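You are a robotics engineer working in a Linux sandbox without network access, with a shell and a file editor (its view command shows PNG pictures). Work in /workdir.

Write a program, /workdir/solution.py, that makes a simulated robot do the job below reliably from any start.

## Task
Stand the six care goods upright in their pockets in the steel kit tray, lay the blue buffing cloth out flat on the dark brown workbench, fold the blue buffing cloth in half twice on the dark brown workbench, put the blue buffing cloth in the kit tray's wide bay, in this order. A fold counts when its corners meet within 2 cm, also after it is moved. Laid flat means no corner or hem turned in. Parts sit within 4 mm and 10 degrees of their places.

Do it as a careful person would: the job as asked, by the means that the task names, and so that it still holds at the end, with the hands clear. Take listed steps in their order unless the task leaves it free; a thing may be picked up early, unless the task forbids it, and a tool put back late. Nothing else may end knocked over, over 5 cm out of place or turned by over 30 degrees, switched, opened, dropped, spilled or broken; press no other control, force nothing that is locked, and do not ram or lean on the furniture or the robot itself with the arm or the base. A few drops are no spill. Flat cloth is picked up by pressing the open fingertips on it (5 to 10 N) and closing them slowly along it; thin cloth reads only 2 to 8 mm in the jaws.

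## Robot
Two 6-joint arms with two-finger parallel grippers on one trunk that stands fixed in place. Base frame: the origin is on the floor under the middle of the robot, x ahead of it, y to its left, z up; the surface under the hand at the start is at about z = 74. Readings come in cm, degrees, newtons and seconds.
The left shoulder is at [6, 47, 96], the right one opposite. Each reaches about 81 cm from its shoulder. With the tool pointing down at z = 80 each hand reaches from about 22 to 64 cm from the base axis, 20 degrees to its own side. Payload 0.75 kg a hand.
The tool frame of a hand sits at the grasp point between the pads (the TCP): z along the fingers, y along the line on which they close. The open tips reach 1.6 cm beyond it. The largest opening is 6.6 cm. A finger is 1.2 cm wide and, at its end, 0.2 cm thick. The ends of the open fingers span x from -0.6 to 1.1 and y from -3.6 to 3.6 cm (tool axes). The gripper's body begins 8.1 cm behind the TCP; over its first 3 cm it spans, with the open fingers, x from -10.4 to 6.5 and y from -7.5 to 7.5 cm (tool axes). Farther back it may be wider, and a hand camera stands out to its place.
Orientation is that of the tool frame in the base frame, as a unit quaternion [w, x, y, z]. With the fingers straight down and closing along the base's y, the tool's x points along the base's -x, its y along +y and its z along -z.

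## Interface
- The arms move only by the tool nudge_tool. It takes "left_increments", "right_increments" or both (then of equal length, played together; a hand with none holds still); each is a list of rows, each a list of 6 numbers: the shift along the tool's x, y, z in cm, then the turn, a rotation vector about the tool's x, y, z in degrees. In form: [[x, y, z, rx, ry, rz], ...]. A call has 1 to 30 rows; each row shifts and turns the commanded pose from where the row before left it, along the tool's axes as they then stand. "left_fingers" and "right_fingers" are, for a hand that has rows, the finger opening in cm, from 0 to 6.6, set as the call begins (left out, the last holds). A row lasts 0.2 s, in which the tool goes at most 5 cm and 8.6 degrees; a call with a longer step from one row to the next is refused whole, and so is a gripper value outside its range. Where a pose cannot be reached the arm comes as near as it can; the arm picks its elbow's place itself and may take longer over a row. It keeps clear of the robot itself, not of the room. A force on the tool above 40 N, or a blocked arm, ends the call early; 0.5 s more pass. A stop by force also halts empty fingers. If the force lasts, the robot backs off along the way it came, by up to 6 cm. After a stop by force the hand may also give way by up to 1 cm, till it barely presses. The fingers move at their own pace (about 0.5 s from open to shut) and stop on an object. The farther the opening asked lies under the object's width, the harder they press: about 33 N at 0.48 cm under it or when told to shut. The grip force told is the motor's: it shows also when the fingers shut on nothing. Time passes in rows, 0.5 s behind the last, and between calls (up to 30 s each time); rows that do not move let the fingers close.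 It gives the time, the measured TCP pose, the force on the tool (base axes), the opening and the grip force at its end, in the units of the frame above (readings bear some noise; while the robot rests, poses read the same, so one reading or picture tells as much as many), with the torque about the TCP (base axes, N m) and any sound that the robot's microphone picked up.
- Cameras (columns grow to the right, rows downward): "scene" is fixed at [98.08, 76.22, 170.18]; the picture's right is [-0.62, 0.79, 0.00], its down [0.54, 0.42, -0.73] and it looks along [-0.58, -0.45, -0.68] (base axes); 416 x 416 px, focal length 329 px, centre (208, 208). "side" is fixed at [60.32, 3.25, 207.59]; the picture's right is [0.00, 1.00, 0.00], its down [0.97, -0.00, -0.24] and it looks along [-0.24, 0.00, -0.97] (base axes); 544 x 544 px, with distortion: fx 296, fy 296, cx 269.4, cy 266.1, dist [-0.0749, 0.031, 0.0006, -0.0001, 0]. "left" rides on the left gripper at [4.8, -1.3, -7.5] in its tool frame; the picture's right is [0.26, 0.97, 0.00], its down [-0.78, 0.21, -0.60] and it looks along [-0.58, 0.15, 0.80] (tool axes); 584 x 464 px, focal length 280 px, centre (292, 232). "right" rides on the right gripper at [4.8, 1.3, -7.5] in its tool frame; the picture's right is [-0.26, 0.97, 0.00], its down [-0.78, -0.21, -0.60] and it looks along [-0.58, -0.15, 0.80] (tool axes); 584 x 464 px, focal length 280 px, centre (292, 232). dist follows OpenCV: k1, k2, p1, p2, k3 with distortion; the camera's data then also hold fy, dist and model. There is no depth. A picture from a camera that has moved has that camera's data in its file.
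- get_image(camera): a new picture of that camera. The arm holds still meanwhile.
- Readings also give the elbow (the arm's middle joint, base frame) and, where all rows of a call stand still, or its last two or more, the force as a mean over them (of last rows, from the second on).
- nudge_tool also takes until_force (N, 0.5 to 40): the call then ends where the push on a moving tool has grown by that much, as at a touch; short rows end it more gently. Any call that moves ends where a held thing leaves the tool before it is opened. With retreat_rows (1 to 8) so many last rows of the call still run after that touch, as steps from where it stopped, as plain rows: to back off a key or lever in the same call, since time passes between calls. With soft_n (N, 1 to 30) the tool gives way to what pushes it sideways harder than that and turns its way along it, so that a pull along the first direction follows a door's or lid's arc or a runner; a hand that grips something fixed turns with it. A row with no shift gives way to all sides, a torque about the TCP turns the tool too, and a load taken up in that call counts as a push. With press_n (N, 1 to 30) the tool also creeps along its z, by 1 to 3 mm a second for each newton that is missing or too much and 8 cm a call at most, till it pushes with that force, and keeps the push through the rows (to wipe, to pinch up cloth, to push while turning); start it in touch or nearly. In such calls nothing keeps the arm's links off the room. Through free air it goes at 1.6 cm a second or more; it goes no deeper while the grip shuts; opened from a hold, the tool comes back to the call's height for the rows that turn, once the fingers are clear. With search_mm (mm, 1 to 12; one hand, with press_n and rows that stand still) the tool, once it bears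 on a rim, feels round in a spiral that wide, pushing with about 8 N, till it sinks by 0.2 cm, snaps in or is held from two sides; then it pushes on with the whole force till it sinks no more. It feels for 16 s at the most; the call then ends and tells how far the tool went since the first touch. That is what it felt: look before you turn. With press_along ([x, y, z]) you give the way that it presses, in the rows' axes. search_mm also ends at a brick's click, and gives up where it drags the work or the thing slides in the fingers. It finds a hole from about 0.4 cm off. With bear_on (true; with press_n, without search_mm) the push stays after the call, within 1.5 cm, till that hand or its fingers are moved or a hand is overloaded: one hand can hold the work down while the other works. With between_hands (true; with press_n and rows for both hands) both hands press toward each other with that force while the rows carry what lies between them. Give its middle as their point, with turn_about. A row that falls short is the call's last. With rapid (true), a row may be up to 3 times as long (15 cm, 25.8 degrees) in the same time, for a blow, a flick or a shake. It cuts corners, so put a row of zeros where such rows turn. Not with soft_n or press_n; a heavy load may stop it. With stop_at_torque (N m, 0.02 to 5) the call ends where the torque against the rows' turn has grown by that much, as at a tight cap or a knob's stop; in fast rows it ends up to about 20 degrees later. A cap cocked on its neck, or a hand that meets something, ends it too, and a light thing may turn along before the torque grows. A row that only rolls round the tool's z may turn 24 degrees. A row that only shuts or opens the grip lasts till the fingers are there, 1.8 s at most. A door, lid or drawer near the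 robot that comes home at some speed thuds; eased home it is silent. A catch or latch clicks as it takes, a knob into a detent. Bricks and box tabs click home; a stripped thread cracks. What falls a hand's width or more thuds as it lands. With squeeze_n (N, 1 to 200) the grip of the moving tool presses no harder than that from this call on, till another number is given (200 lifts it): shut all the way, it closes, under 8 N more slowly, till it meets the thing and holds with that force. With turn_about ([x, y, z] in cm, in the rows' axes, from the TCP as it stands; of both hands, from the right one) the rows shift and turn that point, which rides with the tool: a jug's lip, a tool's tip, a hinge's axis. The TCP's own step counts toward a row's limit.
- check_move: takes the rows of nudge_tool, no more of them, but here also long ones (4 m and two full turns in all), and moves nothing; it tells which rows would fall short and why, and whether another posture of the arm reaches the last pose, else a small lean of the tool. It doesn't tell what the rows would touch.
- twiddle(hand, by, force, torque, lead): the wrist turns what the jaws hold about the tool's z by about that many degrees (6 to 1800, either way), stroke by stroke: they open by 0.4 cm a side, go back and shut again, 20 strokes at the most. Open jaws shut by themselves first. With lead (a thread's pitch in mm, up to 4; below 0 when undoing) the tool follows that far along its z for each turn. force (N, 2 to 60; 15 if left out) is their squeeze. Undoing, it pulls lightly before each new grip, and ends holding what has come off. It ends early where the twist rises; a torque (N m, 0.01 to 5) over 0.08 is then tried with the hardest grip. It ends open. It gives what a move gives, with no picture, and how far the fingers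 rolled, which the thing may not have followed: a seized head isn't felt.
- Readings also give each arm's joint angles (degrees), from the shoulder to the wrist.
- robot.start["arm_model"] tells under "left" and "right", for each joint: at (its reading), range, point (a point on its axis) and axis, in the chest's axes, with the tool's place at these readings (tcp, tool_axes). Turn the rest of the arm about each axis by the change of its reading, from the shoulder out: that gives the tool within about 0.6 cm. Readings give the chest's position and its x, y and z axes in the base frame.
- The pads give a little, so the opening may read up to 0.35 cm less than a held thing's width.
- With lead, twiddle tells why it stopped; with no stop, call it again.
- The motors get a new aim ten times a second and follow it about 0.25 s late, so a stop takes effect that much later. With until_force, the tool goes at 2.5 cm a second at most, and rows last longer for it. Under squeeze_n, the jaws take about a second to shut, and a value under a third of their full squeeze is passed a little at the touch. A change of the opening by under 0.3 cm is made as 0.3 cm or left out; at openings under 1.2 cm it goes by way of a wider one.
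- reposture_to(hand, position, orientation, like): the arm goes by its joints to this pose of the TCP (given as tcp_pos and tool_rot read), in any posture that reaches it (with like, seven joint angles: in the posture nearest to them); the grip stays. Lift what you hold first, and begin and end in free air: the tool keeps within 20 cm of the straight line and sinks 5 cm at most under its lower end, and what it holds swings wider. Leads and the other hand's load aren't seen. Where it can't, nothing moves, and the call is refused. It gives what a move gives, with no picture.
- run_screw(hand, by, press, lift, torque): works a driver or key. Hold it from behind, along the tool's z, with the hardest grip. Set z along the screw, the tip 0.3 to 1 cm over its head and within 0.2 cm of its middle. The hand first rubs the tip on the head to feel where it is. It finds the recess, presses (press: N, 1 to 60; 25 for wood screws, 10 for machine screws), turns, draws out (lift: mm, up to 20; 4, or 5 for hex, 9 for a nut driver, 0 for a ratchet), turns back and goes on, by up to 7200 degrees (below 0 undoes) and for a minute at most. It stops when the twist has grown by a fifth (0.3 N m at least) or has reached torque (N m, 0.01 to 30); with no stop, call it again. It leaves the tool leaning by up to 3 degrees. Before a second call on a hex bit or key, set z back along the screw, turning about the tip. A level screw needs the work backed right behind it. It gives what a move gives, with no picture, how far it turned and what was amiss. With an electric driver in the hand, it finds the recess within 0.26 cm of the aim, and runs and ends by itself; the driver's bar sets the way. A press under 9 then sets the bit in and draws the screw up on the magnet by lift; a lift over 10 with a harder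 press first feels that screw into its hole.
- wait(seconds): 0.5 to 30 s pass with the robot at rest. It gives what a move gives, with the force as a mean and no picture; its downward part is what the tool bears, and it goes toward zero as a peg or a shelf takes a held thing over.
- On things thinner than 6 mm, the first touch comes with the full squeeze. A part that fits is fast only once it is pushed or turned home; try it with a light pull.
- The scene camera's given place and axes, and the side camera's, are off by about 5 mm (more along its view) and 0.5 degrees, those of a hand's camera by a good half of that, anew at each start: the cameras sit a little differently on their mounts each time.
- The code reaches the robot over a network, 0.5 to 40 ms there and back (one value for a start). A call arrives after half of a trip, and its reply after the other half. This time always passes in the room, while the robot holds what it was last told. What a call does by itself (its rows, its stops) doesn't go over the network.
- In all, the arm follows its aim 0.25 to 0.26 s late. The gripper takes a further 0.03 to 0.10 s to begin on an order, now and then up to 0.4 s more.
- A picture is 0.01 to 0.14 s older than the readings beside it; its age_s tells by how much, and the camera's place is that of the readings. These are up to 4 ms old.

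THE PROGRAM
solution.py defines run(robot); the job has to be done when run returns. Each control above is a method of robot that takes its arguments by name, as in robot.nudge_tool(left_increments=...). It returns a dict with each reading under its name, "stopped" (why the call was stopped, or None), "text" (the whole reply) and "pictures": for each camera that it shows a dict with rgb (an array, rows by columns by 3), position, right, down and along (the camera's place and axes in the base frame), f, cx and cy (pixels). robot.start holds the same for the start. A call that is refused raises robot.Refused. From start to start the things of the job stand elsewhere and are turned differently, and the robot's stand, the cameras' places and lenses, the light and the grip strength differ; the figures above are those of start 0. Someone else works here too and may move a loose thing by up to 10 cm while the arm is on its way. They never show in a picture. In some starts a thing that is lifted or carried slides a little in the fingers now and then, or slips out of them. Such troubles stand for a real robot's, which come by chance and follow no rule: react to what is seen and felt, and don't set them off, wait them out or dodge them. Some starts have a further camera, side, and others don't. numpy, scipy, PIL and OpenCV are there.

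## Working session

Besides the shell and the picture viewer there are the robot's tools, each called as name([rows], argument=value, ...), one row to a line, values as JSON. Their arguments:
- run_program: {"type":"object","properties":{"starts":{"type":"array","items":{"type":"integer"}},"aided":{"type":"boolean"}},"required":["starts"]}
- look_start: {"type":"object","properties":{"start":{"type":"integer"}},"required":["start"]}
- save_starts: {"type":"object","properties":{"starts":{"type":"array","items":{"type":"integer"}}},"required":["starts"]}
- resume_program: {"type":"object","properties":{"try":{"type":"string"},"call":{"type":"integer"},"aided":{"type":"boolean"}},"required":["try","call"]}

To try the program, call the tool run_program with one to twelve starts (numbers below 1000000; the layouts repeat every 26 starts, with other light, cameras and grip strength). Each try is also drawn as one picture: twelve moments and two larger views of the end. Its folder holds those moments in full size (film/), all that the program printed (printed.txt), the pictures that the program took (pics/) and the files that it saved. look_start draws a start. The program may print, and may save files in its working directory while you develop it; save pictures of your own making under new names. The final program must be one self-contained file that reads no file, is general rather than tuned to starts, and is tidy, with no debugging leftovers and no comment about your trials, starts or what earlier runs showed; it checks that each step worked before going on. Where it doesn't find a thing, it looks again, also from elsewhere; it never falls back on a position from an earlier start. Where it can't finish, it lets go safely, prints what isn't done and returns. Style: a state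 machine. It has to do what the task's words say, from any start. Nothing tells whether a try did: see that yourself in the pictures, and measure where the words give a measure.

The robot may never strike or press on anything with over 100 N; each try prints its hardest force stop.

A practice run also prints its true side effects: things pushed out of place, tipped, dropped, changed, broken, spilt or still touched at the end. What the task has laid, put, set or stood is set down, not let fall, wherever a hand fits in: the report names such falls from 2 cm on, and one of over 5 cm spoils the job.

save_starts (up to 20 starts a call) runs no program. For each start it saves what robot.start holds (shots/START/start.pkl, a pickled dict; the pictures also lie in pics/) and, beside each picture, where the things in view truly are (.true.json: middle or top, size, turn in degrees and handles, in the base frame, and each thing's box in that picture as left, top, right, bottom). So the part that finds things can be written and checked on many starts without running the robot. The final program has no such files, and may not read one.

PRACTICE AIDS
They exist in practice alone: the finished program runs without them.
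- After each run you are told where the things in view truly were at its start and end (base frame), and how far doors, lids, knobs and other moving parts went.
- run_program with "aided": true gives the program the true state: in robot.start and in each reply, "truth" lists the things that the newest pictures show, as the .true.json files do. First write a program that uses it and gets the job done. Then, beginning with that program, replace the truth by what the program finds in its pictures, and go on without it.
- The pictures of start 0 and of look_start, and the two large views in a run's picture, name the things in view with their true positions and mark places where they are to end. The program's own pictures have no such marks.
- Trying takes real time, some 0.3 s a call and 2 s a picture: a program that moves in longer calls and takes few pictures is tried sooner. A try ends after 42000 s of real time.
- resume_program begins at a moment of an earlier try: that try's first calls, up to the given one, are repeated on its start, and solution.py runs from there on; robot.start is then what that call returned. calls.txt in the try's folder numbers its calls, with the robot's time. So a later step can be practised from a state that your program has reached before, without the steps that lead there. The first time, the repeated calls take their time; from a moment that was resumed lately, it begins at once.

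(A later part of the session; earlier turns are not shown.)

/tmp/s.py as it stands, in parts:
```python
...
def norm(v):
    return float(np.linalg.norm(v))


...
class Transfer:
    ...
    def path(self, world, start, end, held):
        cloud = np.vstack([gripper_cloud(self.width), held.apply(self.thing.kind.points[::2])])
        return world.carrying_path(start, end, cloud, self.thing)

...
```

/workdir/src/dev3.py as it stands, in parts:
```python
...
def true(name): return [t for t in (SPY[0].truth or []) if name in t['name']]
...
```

```bash
cd /workdir && rm -f stop.flag; (A=1 B=0.2 W=1 timeout 200 python3 -u sim.py 9 2>&1| tail -3 | cut -c1-200) & cat f1.py; python3 f1.py 219 | cut -c1-200; python3 f1.py 218 | cut -c1-200; wait
```

```text
import sys,glob,re,numpy as np
for d in sorted(sum((glob.glob('runs/%s_*'%r) for r in sys.argv[1:]),[])):
    flat=None; miss={}; f1=None; cen=[]
    for l in open(d+'/out.txt',errors='ignore'):
        if 'STATE groom' in l: miss={}
        m=re.search(r'CORNER (\w+) .*missing (\S+) \| c(\d) in (\S+) z (\S+)',l)
        if m: miss.setdefault(int(m[3]),[]).append('%.1f/%s'%(float(m[2]),m[5]))
        if 'FOLD1' in l: f1=l.split()[0][1:]+' w'+l.split()[-3]; cen=[]
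        if 'TROUBLE' in l: f1=None
        m=re.search(r'TRUE decide open (\S+) top (\S+) (\[\[.*\]\])',l)
        if m:
            c=np.array(eval(m[3]))
            if f1:
                face='+' if np.cross(flat[1]-flat[0],flat[3]-flat[0])[2]>0 else '-'; L=(0,1) if c[0,1]>c[2,1] else (2,3); R=(2,3) if L==(0,1) else (0,1)
                print(d[5:].replace('_start','.'),f1,face,'z',flat[:,2],'c1',miss.get(1,[''])[-1],'c3',miss.get(3,[''])[-1],'-> L%d %.1f R %.1f'%(L[1],np.linalg.norm(c[L[0]]-c[L[1]]),np.linalg.norm(c[R[0]]-c[R[1]])),'z',c[:,2],'top',m[2])
            f1=None; flat=c
219.341 256 w-1 - z [0.1 0.1 0.1 0.1] c1 0.4/0.1 c3 0.5/0.1 -> L3 2.2 R 1.1 z [0.2 0.1 0.1 0.1] top 75.5
219.341 875 w1 + z [0.1 0.3 0.  1. ] c1 0.7/0.3 c3 1.2/1.0 -> L1 1.2 R 1.7 z [0.1 0.5 0.7 0.1] top 76.7
219.341 1135 w1 + z [0.2 0.2 0.1 0.8] c1 1.0/0.2 c3 0.8/0.8 -> L3 1.0 R 1.1 z [0.3 0.2 0.1 0.9] top 75.5
219.341 1385 w1 + z [0.2 0.1 0.1 0.8] c1 0.3/0.1 c3 0.9/0.8 -> L1 0.8 R 2.4 z [0.5 0.5 0.1 0.1] top 75.4
219.343 531 w1 + z [ 0.3  0.1 -2.2  0.9] c1 0.5/0.1 c3 0.8/0.9 -> L1 0.4 R 1.0 z [0.1 0.3 0.5 0.1] top 75.4
219.343 933 w-1 - z [0.7 0.3 0.1 0.2] c1 1.2/0.3 c3 0.3/0.2 -> L3 1.2 R 1.7 z [1.3 0.1 0.2 1. ] top 76.5
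219.346 251 w-1 - z [0.1 0.2 0.1 0.9] c1 0.5/0.3 c3 0.7/0.9 -> L3 2.9 R 0.8 z [0.5 0.1 0.3 0.9] top 75.5
219.346 551 w1 + z [0.3 0.1 0.4 0.1] c1 0.6/0.1 c3 0.4/0.1 -> L3 2.3 R 0.7 z [0.7 0.2 0.1 0.1] top 75.9
219.346 669 w1 + z [0.4 0.1 0.1 0.1] c1 0.4/0.1 c3 0.3/0.1 -> L3 2.2 R 0.9 z [0.9 0.1 0.4 0.1] top 75.6
219.347 725 w-1 - z [0.1 0.1 0.6 0.1] c1 0.5/0.1 c3 0.9/0.1 -> L1 0.7 R 1.0 z [0.1 0.5 0.9 0.3] top 75.5
219.347 1259 w1 + z [0.2 0.1 0.1 0.2] c1 0.8/0.1 c3 0.5/0.2 -> L3 1.6 R 1.6 z [0.8 0.9 0.3 0.4] top 76.7
219.347 1370 w1 + z [0.2 0.1 0.1 0.7] c1 1.0/0.1 c3 0.2/0.7 -> L3 1.8 R 0.9 z [0.8 1.  0.6 1.1] top 76.9
219.350 307 w-1 - z [0.1 0.1 0.3 0.1] c1 0.4/0.1 c3 0.1/0.1 -> L1 0.7 R 0.8 z [0.1 0.4 0.6 0.5] top 75.5
219.350 778 w-1 - z [0.1 0.1 0.1 0.1] c1 0.8/0.1 c3 1.2/0.1 -> L3 0.4 R 1.0 z [0.6 0.4 0.1 0.1] top 75.7
219.356 213 w-1 - z [0.1 0.3 0.1 0.2] c1 0.4/0.3 c3 0.3/0.2 -> L1 0.5 R 0.6 z [0.1 0.4 0.1 0.1] top 75.6
219.356 511 w1 + z [0.1 0.3 0.3 0.2] c1 0.4/0.3 c3 0.3/0.2 -> L1 1.8 R 0.6 z [0.1 0.2 0.5 0.1] top 75.5
219.356 763 w1 + z [0.1 0.7 0.1 0.4] c1 0.6/0.7 c3 0.4/0.4 -> L3 0.9 R 0.5 z [0.1 0.1 0.1 0.6] top 75.6
219.356 1256 w-1 - z [0.4 0.1 0.7 0.8] c1 0.8/0.1 c3 0.4/0.8 -> L1 2.4 R 3.6 z [0.1 0.1 0.2 0.1] top 76.5
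219.359 445 w-1 - z [0.3 0.1 0.7 0.1] c1 0.6/0.1 c3 0.3/0.1 -> L3 0.9 R 0.5 z [0.7 0.5 0.1 0.1] top 76.2
219.359 694 w1 + z [0.5 0.4 0.1 0.2] c1 0.7/0.4 c3 0.4/0.2 -> L3 3.1 R 0.5 z [0.3 0.1 0.1 0.6] top 75.7
219.359 809 w1 + z [0.1 0.6 0.1 0.2] c1 0.6/0.5 c3 0.5/0.2 -> L3 1.1 R 0.9 z [0.9 0.3 0.4 0.1] top 75.6
219.359 1257 w-1 - z [0.1 0.6 0.5 1.4] c1 -2.0/0.6 c3 1.1/1.4 -> L1 0.4 R 1.1 z [0.2 0.6 0.8 0.1] top 75.5
219.361 1151 w1 + z [0.8 0.5 0.1 1.5] c1 0.6/0.5 c3 1.2/1.5 -> L1 1.3 R 0.9 z [0.1 1.1 0.3 0.1] top 75.7
218.315 562 w1 + z [0.9 0.3 1.5 0.1] c1 1.0/0.3 c3 0.2/0.1 -> L3 2.0 R 2.4 z [0.9 0.5 0.1 0.2] top 76.8
218.315 865 w-1 - z [0.1 1.  0.1 0.5] c1 0.7/1.0 c3 0.6/0.4 -> L3 1.2 R 0.4 z [0.1 0.1 0.5 1.2] top 75.6
218.315 1110 w-1 - z [0.1 0.1 0.1 0.4] c1 0.4/0.1 c3 0.2/0.4 -> L3 2.4 R 0.6 z [0.1 0.1 0.2 0.1] top 76.4
218.317 413 w-1 - z [0.1 0.4 0.3 1.8] c1 0.3/0.4 c3 0.6/1.7 -> L1 0.5 R 2.6 z [0.6 0.9 0.3 0.1] top 75.2
218.317 1102 w-1 - z [0.1 0.4 0.7 1.8] c1 0.6/0.5 c3 0.5/1.8 -> L3 2.5 R 0.4 z [0.3 0.1 0.1 2.1] top 76.1
218.317 1445 w-1 - z [0.1 0.6 0.9 1.9] c1 0.6/0.7 c3 0.7/1.9 -> L3 2.8 R 0.4 z [0.1 0.1 0.1 2.2] top 76.2
218.319 721 w-1 - z [1.5 0.5 0.2 0.5] c1 0.5/0.5 c3 0.5/0.6 -> L3 2.3 R 2.2 z [1.8 0.1 0.3 0.7] top 75.8
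218.320 230 w1 + z [0.1 0.1 0.1 0.1] c1 0.4/0.1 c3 1.1/0.1 -> L3 1.3 R 0.4 z [0.2 0.1 0.1 0.1] top 75.7
218.320 376 w1 + z [0.1 0.1 0.1 0.1] c1 0.7/0.1 c3 0.5/0.1 -> L3 0.6 R 0.5 z [0.3 0.1 0.1 0.1] top 75.6
218.320 660 w-1 - z [0.4 1.2 0.1 0.2] c1 0.4/1.2 c3 0.5/0.2 -> L3 1.5 R 1.2 z [0.9 0.1 0.1 0.3] top 75.7
218.320 1039 w1 + z [0.1 0.1 0.3 0.1] c1 0.5/0.1 c3 0.9/0.1 -> L3 1.0 R 0.4 z [0.7 0.5 0.1 0.1] top 75.6
218.320 1279 w1 + z [0.1 0.1 0.1 0.1] c1 0.7/0.1 c3 0.1/0.1 -> L3 0.5 R 0.6 z [0.6 0.5 0.1 0.2] top 75.4
218.321 313 w1 + z [0.1 0.5 0.5 0.9] c1 0.5/1.2 c3 0.5/0.9 -> L1 0.6 R 0.7 z [0.9 1.1 0.7 0.1] top 75.5
218.324 196 w1 + z [0.4 0.1 0.1 0.4] c1 0.8/0.1 c3 0.5/0.5 -> L1 2.1 R 0.7 z [0.1 0.1 0.3 0.1] top 76.7
218.324 698 w-1 - z [0.3 0.2 0.3 0.1] c1 0.2/0.8 c3 0.2/0.1 -> L3 4.4 R 1.0 z [0.5 0.1 0.3 0.3] top 75.8
218.324 1019 w1 + z [ 0.1  0.1  0.1 -0.5] c1 0.5/0.1 c3 1.1/-0.5 -> L3 2.9 R 3.0 z [0.3 0.1 0.6 0.4] top 75.8
BAY beyond [-2.33 -2.8 ]
The four corners lie within 0.1 cm.
END 0 {'laying': 6, ('grooming', 4): 1, ('grooming', 5): 1, ('first fold', 5): 1, ('second fold', 5): 1, ('stow', 5): 1} calls 407 sim 738 cpu 26
```

```bash
cd /workdir && cat > f1s.py <<'E'
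import sys,glob,re,numpy as np
rows=[]
num=lambda s:np.array(s.split(),float)
for d in sorted(sum((glob.glob('runs/%s_*'%r) for r in sys.argv[1:]),[])):
    flat=None; f1=None
    for l in open(d+'/out.txt',errors='ignore'):
        if 'FOLD1' in l: f1=l.split()[0][1:]; way=int(l.split()[-3]); yaw=np.radians(float(l.split()[-4])); info={'left':{},'right':{}}; side='left'; yaws=re.findall(r'\]\), (-?\d+), (-?[\d.]+)\)',l)
        if 'TROUBLE' in l: f1=None
        if f1:
            m=re.search(r'pressed (\w+) lean (\S+) \[(.*)\] F (\S+)',l)
            if m: side=m[1]; info[side].update(F=m[4],miss=num(m[3]))
            m=re.search(r'centre \[(.*)\]',l)
            if m: info[side]['cen']=num(m[1])
            m=re.search(r'aside \[(.*)\]',l)
            if m: info[side]['as']=num(m[1])
            m=re.search(r'pinched \w+ (\S+)',l)
            if m: info[side]['op']=m[1]
        m=re.search(r'TRUE decide open (\S+) top (\S+) (\[\[.*\]\])',l)
        if m:
            c=np.array(eval(m[3]))
            if f1:
                L=(0,1) if c[0,1]>c[2,1] else (2,3); R=(2,3) if L==(0,1) else (0,1)
                al=c[list(L)].mean(0)-c[list(R)].mean(0); al[2]=0; al/=np.linalg.norm(al); sd=-way*np.array([al[1],-al[0],0])
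                for e,p,sg,yw in(('left',L,1,yaws[0]),('right',R,-1,yaws[1])):
                    lo,up=sorted(p,key=lambda k:-way*flat[k,0]); i=info[e]; g=c[lo]-c[up]
                    rows.append((e,g@sd,'%s %s w%2d lo%d side %5.1f end %4.1f op %s F %s cen %5.2f as %5.2f miss %4.1f yaw %s lean %s top %s'%(d[5:].replace('_start','.'),f1.rjust(4),way,lo,g@sd,g@al*sg,i['op'],i['F'],-way*i['cen'][0],-way*i['as'][0],-way*i['miss'][0],*yw,m[2])))
            f1=None; flat=c
for r in sorted(rows): print(r[0][0],r[2])
E
python3 f1s.py 218 219; grep -n "def folding_pinches" -A12 src/i_lay.py
```

```text
l 219.359  694 w 1 lo2 side  -3.1 end -0.5 op 0.29 F 9.5 cen -0.20 as  0.24 miss  0.1 yaw -91 lean 0.0 top 75.7
l 218.315 1110 w-1 lo2 side  -2.3 end  0.5 op 0.25 F 19.3 cen  0.16 as -0.29 miss -0.4 yaw -91 lean 0.0 top 76.4
l 219.346  551 w 1 lo2 side  -2.3 end  0.4 op 0.2 F 14.1 cen -0.07 as -0.10 miss  0.1 yaw -95 lean 0.0 top 75.9
l 219.346  669 w 1 lo2 side  -2.2 end  0.2 op 0.23 F 13.1 cen -0.14 as -0.25 miss  0.1 yaw -91 lean 0.0 top 75.6
l 219.356 1256 w-1 lo0 side  -2.0 end  1.3 op 0.24 F 10.4 cen  0.13 as  0.01 miss -0.0 yaw -91 lean 0.0 top 76.5
l 218.324  196 w 1 lo0 side  -2.0 end  0.6 op 0.25 F 9.6 cen  0.17 as  0.01 miss  0.1 yaw -87 lean 0.0 top 76.7
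l 219.341  256 w-1 lo2 side  -1.9 end  1.1 op 0.28 F 12.0 cen  0.17 as -0.12 miss -0.1 yaw -96 lean 0.0 top 75.5
l 219.356  511 w 1 lo0 side  -1.7 end  0.6 op 0.24 F 9.6 cen -0.04 as -0.03 miss  0.0 yaw -88 lean 0.0 top 75.5
l 219.347 1370 w 1 lo2 side  -1.2 end  1.3 op 0.24 F 15.9 cen  0.01 as -0.20 miss -0.2 yaw -86 lean 0.0 top 76.9
l 218.320  230 w 1 lo2 side  -1.1 end  0.6 op 0.26 F 8.6 cen -0.21 as -0.05 miss  0.1 yaw -90 lean 0.0 top 75.7
l 218.324 1019 w 1 lo2 side  -1.0 end  2.7 op 0.25 F 13.6 cen  0.21 as  0.02 miss  0.0 yaw -87 lean 0.0 top 75.8
l 219.359  809 w 1 lo2 side  -1.0 end  0.4 op 0.28 F 5.8 cen  0.08 as  0.14 miss  0.2 yaw -88 lean 0.0 top 75.6
l 218.315  865 w-1 lo2 side  -1.0 end  0.3 op 0.2 F 18.9 cen  0.04 as -0.58 miss -0.7 yaw -92 lean 0.0 top 75.6
l 219.359  445 w-1 lo2 side  -0.9 end  0.2 op 0.24 F 7.7 cen  0.22 as -0.24 miss -0.3 yaw -92 lean 0.0 top 76.2
l 218.315  562 w 1 lo2 side  -0.6 end  1.9 op 0.25 F 15.4 cen  0.05 as  0.28 miss  0.3 yaw -85 lean 0.0 top 76.8
l 218.321  313 w 1 lo0 side  -0.6 end  0.1 op 0.29 F 7.6 cen -0.12 as -0.04 miss  0.0 yaw -90 lean 0.0 top 75.5
l 218.320  376 w 1 lo2 side  -0.6 end  0.2 op 0.26 F 6.6 cen  0.00 as  0.05 miss  0.1 yaw -85 lean 0.0 top 75.6
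l 219.347 1259 w 1 lo2 side  -0.6 end  1.5 op 0.2 F 14.1 cen  0.08 as -0.12 miss -0.1 yaw -94 lean 0.0 top 76.7
l 219.361 1151 w 1 lo0 side  -0.6 end  0.5 op 0.27 F 7.8 cen -0.21 as -0.17 miss  0.0 yaw -99 lean 0.0 top 75.7
l 219.341 1135 w 1 lo2 side  -0.6 end  0.3 op 0.28 F 6.2 cen  0.02 as -0.23 miss  0.0 yaw -89 lean 0.0 top 75.5
l 219.350  307 w-1 lo0 side  -0.6 end  0.3 op 0.27 F 10.0 cen  0.11 as  0.04 miss -0.1 yaw -92 lean 0.0 top 75.5
l 219.347  725 w-1 lo0 side  -0.5 end -0.1 op 0.25 F 13.6 cen -0.09 as -0.16 miss -0.1 yaw -87 lean 0.0 top 75.5
l 219.341 1385 w 1 lo0 side  -0.5 end  0.6 op 0.28 F 9.6 cen -0.09 as -0.06 miss  0.0 yaw -91 lean 0.0 top 75.4
l 219.356  213 w-1 lo0 side  -0.4 end -0.1 op 0.28 F 8.0 cen  0.20 as  0.03 miss -0.1 yaw -90 lean 0.0 top 75.6
l 219.350  778 w-1 lo2 side  -0.4 end  0.1 op 0.27 F 10.7 cen  0.03 as -0.17 miss -0.2 yaw -100 lean 7.0 top 75.7
l 219.356  763 w 1 lo2 side  -0.4 end  0.6 op 0.24 F 8.4 cen -0.05 as  0.02 miss  0.0 yaw -90 lean 0.0 top 75.6
l 218.317  413 w-1 lo0 side  -0.3 end -0.1 op 0.27 F 6.2 cen -0.11 as -0.10 miss -0.1 yaw -102 lean 0.0 top 75.2
l 218.320 1279 w 1 lo2 side  -0.3 end  0.4 op 0.26 F 2.8 cen  0.18 as  0.20 miss  0.2 yaw -90 lean 0.0 top 75.4
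l 218.320 1039 w 1 lo2 side  -0.3 end  1.0 op 0.26 F 2.9 cen -0.07 as  0.23 miss  0.3 yaw -107 lean 0.0 top 75.6
l 219.343  531 w 1 lo0 side  -0.2 end -0.3 op 0.27 F 13.6 cen  0.09 as -0.13 miss  0.0 yaw -96 lean 0.0 top 75.4
l 219.343  933 w-1 lo2 side  -0.1 end  0.9 op 0.26 F 15.0 cen  0.11 as  0.05 miss  0.0 yaw -94 lean 0.0 top 76.5
l 219.359 1257 w-1 lo0 side   0.1 end  0.1 op 0.23 F 12.9 cen -0.02 as  0.06 miss  0.0 yaw -94 lean 0.0 top 75.5
l 218.317 1445 w-1 lo2 side   0.1 end  1.9 op 0.27 F 4.9 cen  0.17 as -0.24 miss -0.3 yaw -103 lean 0.0 top 76.2
l 218.317 1102 w-1 lo2 side   0.6 end  1.3 op 0.27 F 11.5 cen  0.02 as -0.23 miss -0.3 yaw -102 lean 0.0 top 76.1
l 219.341  875 w 1 lo0 side   1.0 end  0.5 op 0.28 F 3.3 cen  0.06 as  0.15 miss  0.2 yaw -97 lean 0.0 top 76.7
l 218.320  660 w-1 lo2 side   1.3 end  0.6 op 0.26 F 6.7 cen  0.15 as -0.09 miss -0.1 yaw -93 lean 0.0 top 75.7
l 218.319  721 w-1 lo2 side   2.2 end -0.7 op 0.24 F 11.9 cen  0.06 as -0.13 miss -0.1 yaw -96 lean 7.0 top 75.8
l 219.346  251 w-1 lo2 side   2.8 end -0.5 op 0.23 F 14.3 cen -0.20 as -0.01 miss -0.2 yaw -94 lean 0.0 top 75.5
l 218.324  698 w-1 lo2 side   4.1 end  1.7 op 0.28 F 14.0 cen  0.05 as  0.02 miss -0.0 yaw -92 lean 0.0 top 75.8
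r 219.356 1256 w-1 lo3 side  -2.9 end -2.1 op 0.24 F 10.6 cen  0.04 as -0.03 miss  0.1 yaw 89 lean 0.0 top 76.5
r 218.317  413 w-1 lo3 side  -2.1 end -1.5 op 0.31 F 10.0 cen  0.12 as -0.00 miss -0.2 yaw 78 lean 0.0 top 75.2
r 219.341 1385 w 1 lo3 side  -2.0 end -1.3 op 0.25 F 7.5 cen -0.10 as  0.01 miss  0.0 yaw 89 lean 0.0 top 75.4
r 219.341 1135 w 1 lo1 side  -1.1 end  0.3 op 0.25 F 4.7 cen -0.18 as  0.02 miss  0.2 yaw 91 lean 0.0 top 75.5
r 219.350  778 w-1 lo1 side  -1.0 end -0.0 op 0.27 F 5.0 cen -0.12 as -0.16 miss -0.2 yaw 80 lean 0.0 top 75.7
r 219.341  875 w 1 lo3 side  -1.0 end -1.2 op 0.25 F 3.2 cen -0.08 as  0.13 miss  0.1 yaw 83 lean 0.0 top 76.7
r 219.359 1257 w-1 lo3 side  -0.9 end  0.0 op 0.23 F 15.9 cen  0.17 as -0.13 miss -0.3 yaw 86 lean 0.0 top 75.5
r 219.361 1151 w 1 lo3 side  -0.9 end -0.1 op 0.25 F 2.7 cen  0.06 as  0.22 miss  0.1 yaw 81 lean 0.0 top 75.7
r 219.343  531 w 1 lo3 side  -0.9 end  0.3 op 0.26 F 9.6 cen  0.18 as  0.08 miss  0.1 yaw 84 lean 0.0 top 75.4
r 219.347  725 w-1 lo3 side  -0.8 end  0.2 op 0.25 F 7.3 cen  0.18 as  0.02 miss -0.1 yaw 93 lean 0.0 top 75.5
r 219.350  307 w-1 lo3 side  -0.8 end -0.3 op 0.27 F 7.1 cen  0.20 as -0.05 miss -0.2 yaw 88 lean 0.0 top 75.5
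r 219.341  256 w-1 lo1 side  -0.7 end -0.8 op 0.25 F 9.8 cen  0.00 as  0.07 miss  0.2 yaw 84 lean 0.0 top 75.5
r 219.359  809 w 1 lo1 side  -0.6 end  0.2 op 0.26 F 13.7 cen  0.10 as  0.03 miss  0.1 yaw 92 lean 0.0 top 75.6
r 219.356  213 w-1 lo3 side  -0.6 end  0.0 op 0.24 F 4.3 cen -0.17 as -0.25 miss -0.2 yaw 90 lean 0.0 top 75.6
r 218.315 1110 w-1 lo1 side  -0.6 end -0.2 op 0.25 F 7.4 cen  0.21 as  0.09 miss  0.0 yaw 89 lean 0.0 top 76.4
r 218.319  721 w-1 lo1 side  -0.6 end  1.2 op 0.24 F 14.5 cen -0.04 as -0.18 miss -0.1 yaw 84 lean 0.0 top 75.8
r 218.324  698 w-1 lo1 side  -0.5 end  0.8 op 0.25 F 9.4 cen  0.06 as -0.05 miss -0.0 yaw 88 lean 0.0 top 75.8
r 218.320 1279 w 1 lo1 side  -0.5 end  0.4 op 0.26 F 10.4 cen  0.10 as  0.18 miss  0.2 yaw 90 lean 0.0 top 75.4
r 219.356  763 w 1 lo1 side  -0.5 end -0.0 op 0.24 F 14.3 cen  0.21 as -0.06 miss -0.1 yaw 90 lean 0.0 top 75.6
r 219.346  551 w 1 lo1 side  -0.5 end -0.2 op 0.31 F 12.7 cen -0.09 as -0.04 miss -0.1 yaw 85 lean 0.0 top 75.9
r 218.324  196 w 1 lo3 side  -0.4 end -0.6 op 0.28 F 12.3 cen -0.14 as -0.20 miss  0.1 yaw 93 lean 0.0 top 76.7
r 218.320  230 w 1 lo1 side  -0.4 end  0.1 op 0.29 F 14.6 cen -0.14 as -0.13 miss -0.0 yaw 90 lean 0.0 top 75.7
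r 219.346  669 w 1 lo1 side  -0.4 end  0.1 op 0.23 F 14.0 cen  0.12 as -0.01 miss -0.1 yaw 89 lean 0.0 top 75.6
r 218.320  376 w 1 lo1 side  -0.4 end -0.1 op 0.29 F 9.3 cen -0.04 as -0.04 miss -0.1 yaw 95 lean 0.0 top 75.6
r 218.321  313 w 1 lo3 side  -0.4 end -0.2 op 0.24 F 10.4 cen  0.12 as  0.04 miss  0.1 yaw 90 lean 0.0 top 75.5
r 218.315  865 w-1 lo1 side  -0.4 end -0.1 op 0.25 F 13.4 cen  0.15 as  0.19 miss  0.0 yaw 88 lean 0.0 top 75.6
r 219.356  511 w 1 lo3 side  -0.4 end -0.3 op 0.24 F 15.5 cen -0.09 as -0.02 miss  0.0 yaw 92 lean 0.0 top 75.5
r 218.317 1445 w-1 lo1 side  -0.3 end  0.1 op 0.23 F 13.4 cen  0.08 as -0.14 miss -0.0 yaw 77 lean 0.0 top 76.2
r 218.320 1039 w 1 lo1 side  -0.3 end -0.0 op 0.26 F 12.0 cen -0.13 as  0.11 miss  0.2 yaw 73 lean 0.0 top 75.6
r 218.317 1102 w-1 lo1 side  -0.3 end  0.2 op 0.27 F 10.3 cen  0.01 as -0.07 miss -0.1 yaw 78 lean 0.0 top 76.1
r 219.359  445 w-1 lo1 side  -0.0 end -0.4 op 0.28 F 15.8 cen  0.01 as  0.01 miss  0.1 yaw 88 lean 0.0 top 76.2
r 219.359  694 w 1 lo1 side   0.1 end -0.4 op 0.28 F 11.0 cen  0.18 as  0.06 miss  0.1 yaw 89 lean 0.0 top 75.7
r 219.346  251 w-1 lo1 side   0.6 end  0.4 op 0.23 F 14.2 cen  0.22 as -0.32 miss -0.2 yaw 86 lean 0.0 top 75.5
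r 219.347 1370 w 1 lo1 side   0.6 end -0.7 op 0.25 F 6.1 cen  0.20 as  0.05 miss  0.0 yaw 94 lean 0.0 top 76.9
r 218.320  660 w-1 lo1 side   0.8 end -0.5 op 0.26 F 7.4 cen  0.04 as -0.23 miss -0.2 yaw 87 lean 0.0 top 75.7
r 219.347 1259 w 1 lo1 side   1.1 end -1.1 op 0.26 F 5.9 cen -0.00 as  0.06 miss  0.0 yaw 86 lean 0.0 top 76.7
r 219.343  933 w-1 lo1 side   1.1 end -0.3 op 0.29 F 8.4 cen  0.02 as  0.00 miss -0.0 yaw 86 lean 0.0 top 76.5
r 218.315  562 w 1 lo1 side   1.7 end -1.7 op 0.23 F 9.2 cen -0.09 as -0.07 miss -0.1 yaw 95 lean 0.0 top 76.8
r 218.324 1019 w 1 lo1 side   2.7 end -1.2 op 0.28 F 9.5 cen -0.20 as  0.23 miss  0.2 yaw 93 lean 0.0 top 75.8
137:def folding_pinches(world, arm, middle, frame):
138-    """The pinches, with their costs, that a hand can make at the middle of the flat cloth's short hem."""
139-    for inset in (2.0, 2.8, 1.4):
140-        pinches = [Pinch(world, arm, middle - inset * arm.sign * frame.R[:, 1], heading(frame.R[:, 0]) + facing, 25.0) for facing in (-90, 90)]
141-        if any(np.isfinite(pinch.cost) for pinch in pinches):
142-            break
143-    return [(pinch.cost, pinch) for pinch in pinches if np.isfinite(pinch.cost)]
144-
145-
146-def long_hems(sheet, shunned):
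147-    """Pairs of the outline's tips that may end a long hem that lies on top, with how doubtful each is, the likeliest first."""
148-    found = []
149-    for a, b in itertools.combinations(sheet.tips(), 2):
```

```bash
cd /workdir && python3 - <<'E'
import glob,re
for d in sorted(glob.glob('runs/21[89]_*')):
    last=None; rest=''
    for l in open(d+'/out.txt',errors='ignore'):
        if 'LAYERS' in l: last=l
        if '  rest ' in l: rest=l.split()[-1][:5]
        if 'FOLD2 covered' in l:
            m=re.search(r'est (\[.*?\]).* (b\S+) (w\d\d).*true.*\] (end .*) top',last)
            print(d[-3:],last.split()[0][1:].rjust(4),'rest',rest.rjust(5),m[1],m[2],m[3],'cov',re.search(r'covered (\[.*?\])',l)[1],re.sub(' +',' ',m[4]))
E
sed -n '/^def folding_over/,/^def plan_first_fold/p' src/i_lay.py
```

```text
def folding_over(grip, corner):
    """The poses that roll a strip's raised end over and draw it onto the corner at the other end, and those that leave it.

    The hand stays so low that the cloth to either side of it stands up instead of flopping over."""
    along = unit(corner - grip.corner)
    side = unit(grip.side - along * (grip.side @ along))
    half = norm(corner - grip.corner) / 2
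    crease, run = corner - grip.inset * side - half * along, half - grip.depth + V.get("over", -0.1)
    stations = ((-0.46, 5.5, -25), (0, 5.0, -22), (0.44, 4.7, -22), (0.82, 3.7, -22), (0.97, 2.6, -27), (1, 1.2, -40))
    beyond = crease + (run + 3.3) * along
    return ([grip.pose(crease + share * run * along + height * UP, roll) for share, height, roll in stations],
            [grip.pose(beyond + 2.8 * UP, -28), grip.pose(beyond + 10 * UP, -10)])


def plan_second_fold(world, arm, corners, side):
    """The grip with which the right hand folds a strip from one open corner onto the other, or None."""
    sizes = (7.7, 1.55, 3.3, ((3.4, 3.6, 38), (5.9, 5.2, 5)))
    for grip, joints in face_grips(world, [arm], corners[0], unit(corners[1] - corners[0]), side, sizes, (0, 10, -10)):
        if passage(world, joints, [[pose] for pose in itertools.chain([grip.shut()], grip.raising(), *folding_over(grip, corners[1]))]):
            return grip
    return None


def plan_first_fold(world, arms, sheet):Traceback (most recent call last):
  File "<stdin>", line 9, in <module>
TypeError: 'NoneType' object is not subscriptable
```

```bash
cd /workdir && cat > f2s.py <<'E'
import glob,re,sys
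for d in sorted(sum((glob.glob('runs/%s_*'%r) for r in sys.argv[1:]),[])):
    last=None; rest=''
    for l in open(d+'/out.txt',errors='ignore'):
        if 'LAYERS' in l: last=l
        if '  rest ' in l: rest=l.split()[-1][:5]
        if 'FOLD2 covered' in l:
            print(d[-3:],last.split()[0][1:].rjust(4),'rest',rest.rjust(5),'cov',re.sub(' +',' ',re.search(r'covered (\[.*?\])',l)[1]+last[last.index(' est'):last.index(' top')].replace('true [0, 1, 2, 3]','')))
E
python3 f2s.py 218 219
```

```text
317  640 rest -0.96 cov [1.26 0. ] est [0.9 1. ] 1.3 b0.45 | end [1.7 1.6 0.1 1.5] side [ 0.1 -0.1 -0.6 0.9] z [0.1 0.3 0.1 2.2] max 2.9
321  406 rest -0.29 cov [0. 0.] est [0.8 1.7] 1.9 b0.00 | end [1. 1.2 0.1 0.9] side [0.7 0. 0.7 1.9] z [0.1 0.2 0.6 1.6] max 2.4
324  288 rest 0.028 cov [0. 0.] est [1.6 1.1] 1.9 b0.00 | end [ 0. 0.7 -0.4 1.1] side [ 2. -0.2 0.8 1. ] z [0.1 0.1 0.2 0.9] max 2.3
341  328 rest -0.60 cov [0. 0.] est [2.3 1. ] 2.5 b-0.15 w10 sl [0.2 0.1] | end [-0.3 1.9 -0.1 1. ] side [0.8 1.1 2.3 0.3] z [0.5 0.7 0.1 0.1] max 2.4
341 1004 rest -0.40 cov [0. 2.84] est [1.8 0.1] 1.8 b0.40 w01 sl [0.3 0.3] | end [0. 0.1 0. 1.4] side [-0.2 0.5 0.2 0.1] z [0.1 0.3 0.5 1.5] max 2.0
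341 1240 rest -0.43 cov [0. 0.08] est [3.3 3.9] 5.1 FLAP b0.30 w10 sl [0.3 0.4] | end [-0.3 6.5 0.8 0.8] side [ 0.4 7. 0.6 -0.1] z [0.2 1.1 0.1 0.6] max 9.5
341 1480 rest -0.38 cov [0. 0.] est [1. 1.4] 1.7 b0.40 w01 sl [0.3 0.3] | end [ 0.3 1. -0.1 0.7] side [ 0. -0.5 0.7 1.1] z [0.3 0.2 0.8 1.5] max 2.1
343  622 rest 0.143 cov [0.28 0. ] est [0.1 2.2] 2.2 b0.02 w01 sl [0.3 0.2] | end [1.2 0.8 0.2 0.3] side [1.1 0.6 1.3 3.1] z [0.1 0.3 0.5 1.8] max 2.9
346  757 rest -0.74 cov [0.49 0.23] est [0.7 0.6] 0.9 b-0.05 w10 sl [0.2 0.3] | end [-0.3 -0. -0.3 -0.1] side [0.7 1. 2.9 0.6] z [0.2 0.5 0.3 0.1] max 2.3
347  806 rest -0.01 cov [0. 0.4] est [ 1.5 -0.1] 1.5 b0.05 w01 sl [0.1 0.1] | end [1.6 1.6 0.7 1.4] side [1.7 0.9 0.4 0.5] z [0.1 0.2 0.1 0.4] max 1.6
350  386 rest -0.39 cov [0. 0.] est [1.2 1. ] 1.6 b0.10 w01 sl [0.2 0.1] | end [ 0.2 0.4 -0.1 0.8] side [0.6 0.1 0.6 1.5] z [0.1 0.4 0.4 0.6] max 1.4
350  859 rest -0.39 cov [0.17 0. ] est [0.8 1. ] 1.3 b-0.05 w10 sl [0.2 0.1] | end [-0. 1. 0.5 0.5] side [0.5 1. 0.7 0.1] z [0.5 0.7 0.1 0.1] max 1.2
356  295 rest -0.30 cov [0. 0.07] est [1.6 0.9] 1.8 b-0.05 w01 sl [0.2 0.1] | end [0.2 0.1 0.1 1. ] side [ 0.1 -0.3 -0.2 0.5] z [0.1 0.6 0.8 1.2] max 1.5
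356  587 rest -0.08 cov [0. 0.03] est [2. 1.3] 2.4 b0.15 w01 sl [0.3 0.4] | end [-0.2 0.3 -0.2 1. ] side [2.5 0.6 1.8 1.9] z [0.1 0.2 0.7 0.9] max 2.0
356  904 rest -0.36 cov [0. 0.] est [1. 0.6] 1.2 FLAP b-0.07 w10 sl [0.3 0.4] | end [-0.4 0.7 0.1 0.4] side [0.6 1.1 1.7 0.4] z [0.5 1.3 0.1 0.3] max 1.4
359  938 rest -0.25 cov [0. 0.] est [1.2 1.3] 1.8 b-0.12 w10 sl [0.3 0.2] | end [-0.2 0.5 0.4 0.9] side [1. 1.1 1.2 0.1] z [0.4 1.1 0.3 0.1] max 1.5
359 1366 rest 0.540 cov [0.2 0. ] est [0.6 0.9] 1.1 b0.40 w01 sl [0.1 0.2] | end [-0.2 -0.3 -0.5 0.4] side [ 0.1 -0.1 0.1 1. ] z [0.1 0.2 0.6 1.7] max 2.0
361 1256 rest -0.27 cov [0. 0.8] est [1.4 1.5] 2.1 b0.45 w01 sl [0.3 0.3] | end [ 0. 0.6 -0.1 0.8] side [1.1 0.5 1.3 2.3] z [0.1 0.9 1.1 1.9] max 2.3
```

```bash
cd /workdir && python3 - <<'E'
import glob,re,os
o=[]
for d in sorted(glob.glob('runs/2[01]*_*')+glob.glob('runs/1[789]*_*')):
    t=0
    if not os.path.exists(d+'/out.txt'): continue
    rev=False
    for l in open(d+'/out.txt',errors='ignore'):
        if 'REVIVED' in l: rev=True
        m=re.search(r'STATE \w+ (\d+)',l)
        if m: t=int(m[1])
        m=re.search(r'\[(\d+) (\d+)s.*TRUE (\w+) open (\S+) top (\S+) (\[\[.*\]\])',l)
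        if m and float(m[4])>0.93:
            c=eval(m[6])
            if max(c[1][2],c[3][2])>1.15 and float(m[5])<76.4: o.append((int(m[1]),t,rev,d[5:],m[3],m[4],c))
for x in sorted(o)[:12]: print(*x)
E
```

```text
207 0 False 179_start44 decide 0.97 [[59.7, -17.8, 0.1], [31.0, -18.8, 0.1], [29.9, 19.4, 1.1], [56.4, 19.4, 2.0]]
229 0 False 170_start19 decide 0.99 [[56.6, -21.3, 0.1], [27.4, -20.3, 0.4], [28.1, 18.9, 0.1], [56.0, 17.3, 1.5]]
233 0 False 175_start45 decide 0.96 [[53.0, -22.3, 0.7], [24.0, -21.1, 1.1], [24.8, 17.8, 0.4], [50.3, 13.9, 1.3]]
255 946 False 218_start321 decide 0.95 [[57.3, 7.3, 0.1], [29.5, 11.1, 1.2], [29.2, -28.1, 0.5], [57.0, -26.8, 1.2]]
264 0 False 170_start21 decide 0.99 [[55.1, -15.1, 0.1], [27.8, -8.1, 1.4], [34.8, 29.4, 0.1], [62.8, 23.5, 0.3]]
268 0 False 175_start45 decide 0.98 [[57.6, -21.8, 0.6], [28.5, -20.1, 1.1], [30.3, 18.8, 0.6], [57.1, 16.1, 1.3]]
300 0 False 170_start19 decide 0.99 [[56.9, -21.7, 0.1], [27.9, -19.0, 0.6], [31.5, 19.3, 0.1], [59.6, 16.8, 1.4]]
304 0 False 175_start45 decide 0.99 [[53.8, -23.0, 0.5], [25.1, -21.5, 0.3], [26.0, 17.7, 0.2], [54.3, 14.6, 1.4]]
329 0 False 181_start64 decide 0.99 [[25.5, -32.1, 0.4], [54.6, -28.8, 0.1], [51.0, 10.1, 0.1], [24.1, 5.3, 1.7]]
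367 0 False 175_start45 decide 0.96 [[55.9, -24.8, 0.8], [27.2, -21.4, 0.7], [31.7, 17.3, 0.2], [59.1, 11.0, 1.3]]
390 0 False 179_start44 decide 0.98 [[57.4, -20.2, 0.1], [28.5, -18.5, 0.1], [30.0, 20.1, 0.7], [56.3, 17.1, 1.8]]
402 0 False 175_start45 decide 0.98 [[53.6, -23.0, 0.5], [25.0, -21.9, 0.9], [25.6, 17.3, 0.2], [53.8, 13.9, 1.4]]
```

```bash
cd /workdir && grep -n "crease\|-0.22\|0\.22" src/i_lay.py src/k_cloth.py | head -40; grep -n "LAYINGS\|PATIENCE\|150" src/j_job.py src/k_cloth.py src/dev3.py | head -20; wc -l src/[a-k]_*.py; cat opts.txt variants.txt 2>/dev/null | head
```

```text
src/i_lay.py:253:    crease, run = corner - grip.inset * side - half * along, half - grip.depth + V.get("over", -0.1)
src/i_lay.py:255:    beyond = crease + (run + 3.3) * along
src/i_lay.py:256:    return ([grip.pose(crease + share * run * along + height * UP, roll) for share, height, roll in stations],
src/k_cloth.py:106:        if self.done == 2 and self.lies_as(vec(WIDTH / 2, LENGTH), (1.5, 1.5, 2.8)) and self.creased_evenly():
src/k_cloth.py:131:    def creased_evenly(self):
src/k_cloth.py:132:        """Whether the strip's crease lies on the cloth's middle line at both ends, so that its layers are equally wide."""
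src/k_cloth.py:135:        return all([self.sheet.creased_on_line(self.sheet.corner(-far, left)[0], far * frame.R[:, 0], -left * frame.R[:, 1]) for left in (-1, 1)])
src/k_cloth.py:292:        The half that ends beneath also makes the crease's loop, so it gets a little more of the width."""
src/k_cloth.py:298:        carry = self.take(carry, middles, functools.partial(self.sheet.to_middle, -0.22 * lay.way))
src/j_job.py:6:SURVEY_POSES = ((42, 20, 106, -25, 20), (40, 50, 106, 10, 20), (40, 8, 108, -90, 10), (34, 8, 108, -150, -15))
src/k_cloth.py:4:LAYINGS, PATIENCE = 200, 15000.0
src/k_cloth.py:28:        return min(max(self.attempts["laying"] / LAYINGS, (time.monotonic() - self.began) / PATIENCE), 1)
src/k_cloth.py:31:        return self.effort() < 1 and self.attempt("laying", LAYINGS)
src/k_cloth.py:447:        if self.attempt("trouble", 150) and self.effort() < 1:
   201 src/a_base.py
   188 src/b_cam.py
   377 src/c_arm.py
   302 src/d_tray.py
   239 src/e_goods.py
   388 src/f_plan.py
   304 src/g_sheet.py
   553 src/h_hold.py
   352 src/i_lay.py
   482 src/j_job.py
   483 src/k_cloth.py
  3869 total
goods='auto',gate=0,again=1,once=0,until=1799045875
state='flatten',then=['groom']
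```

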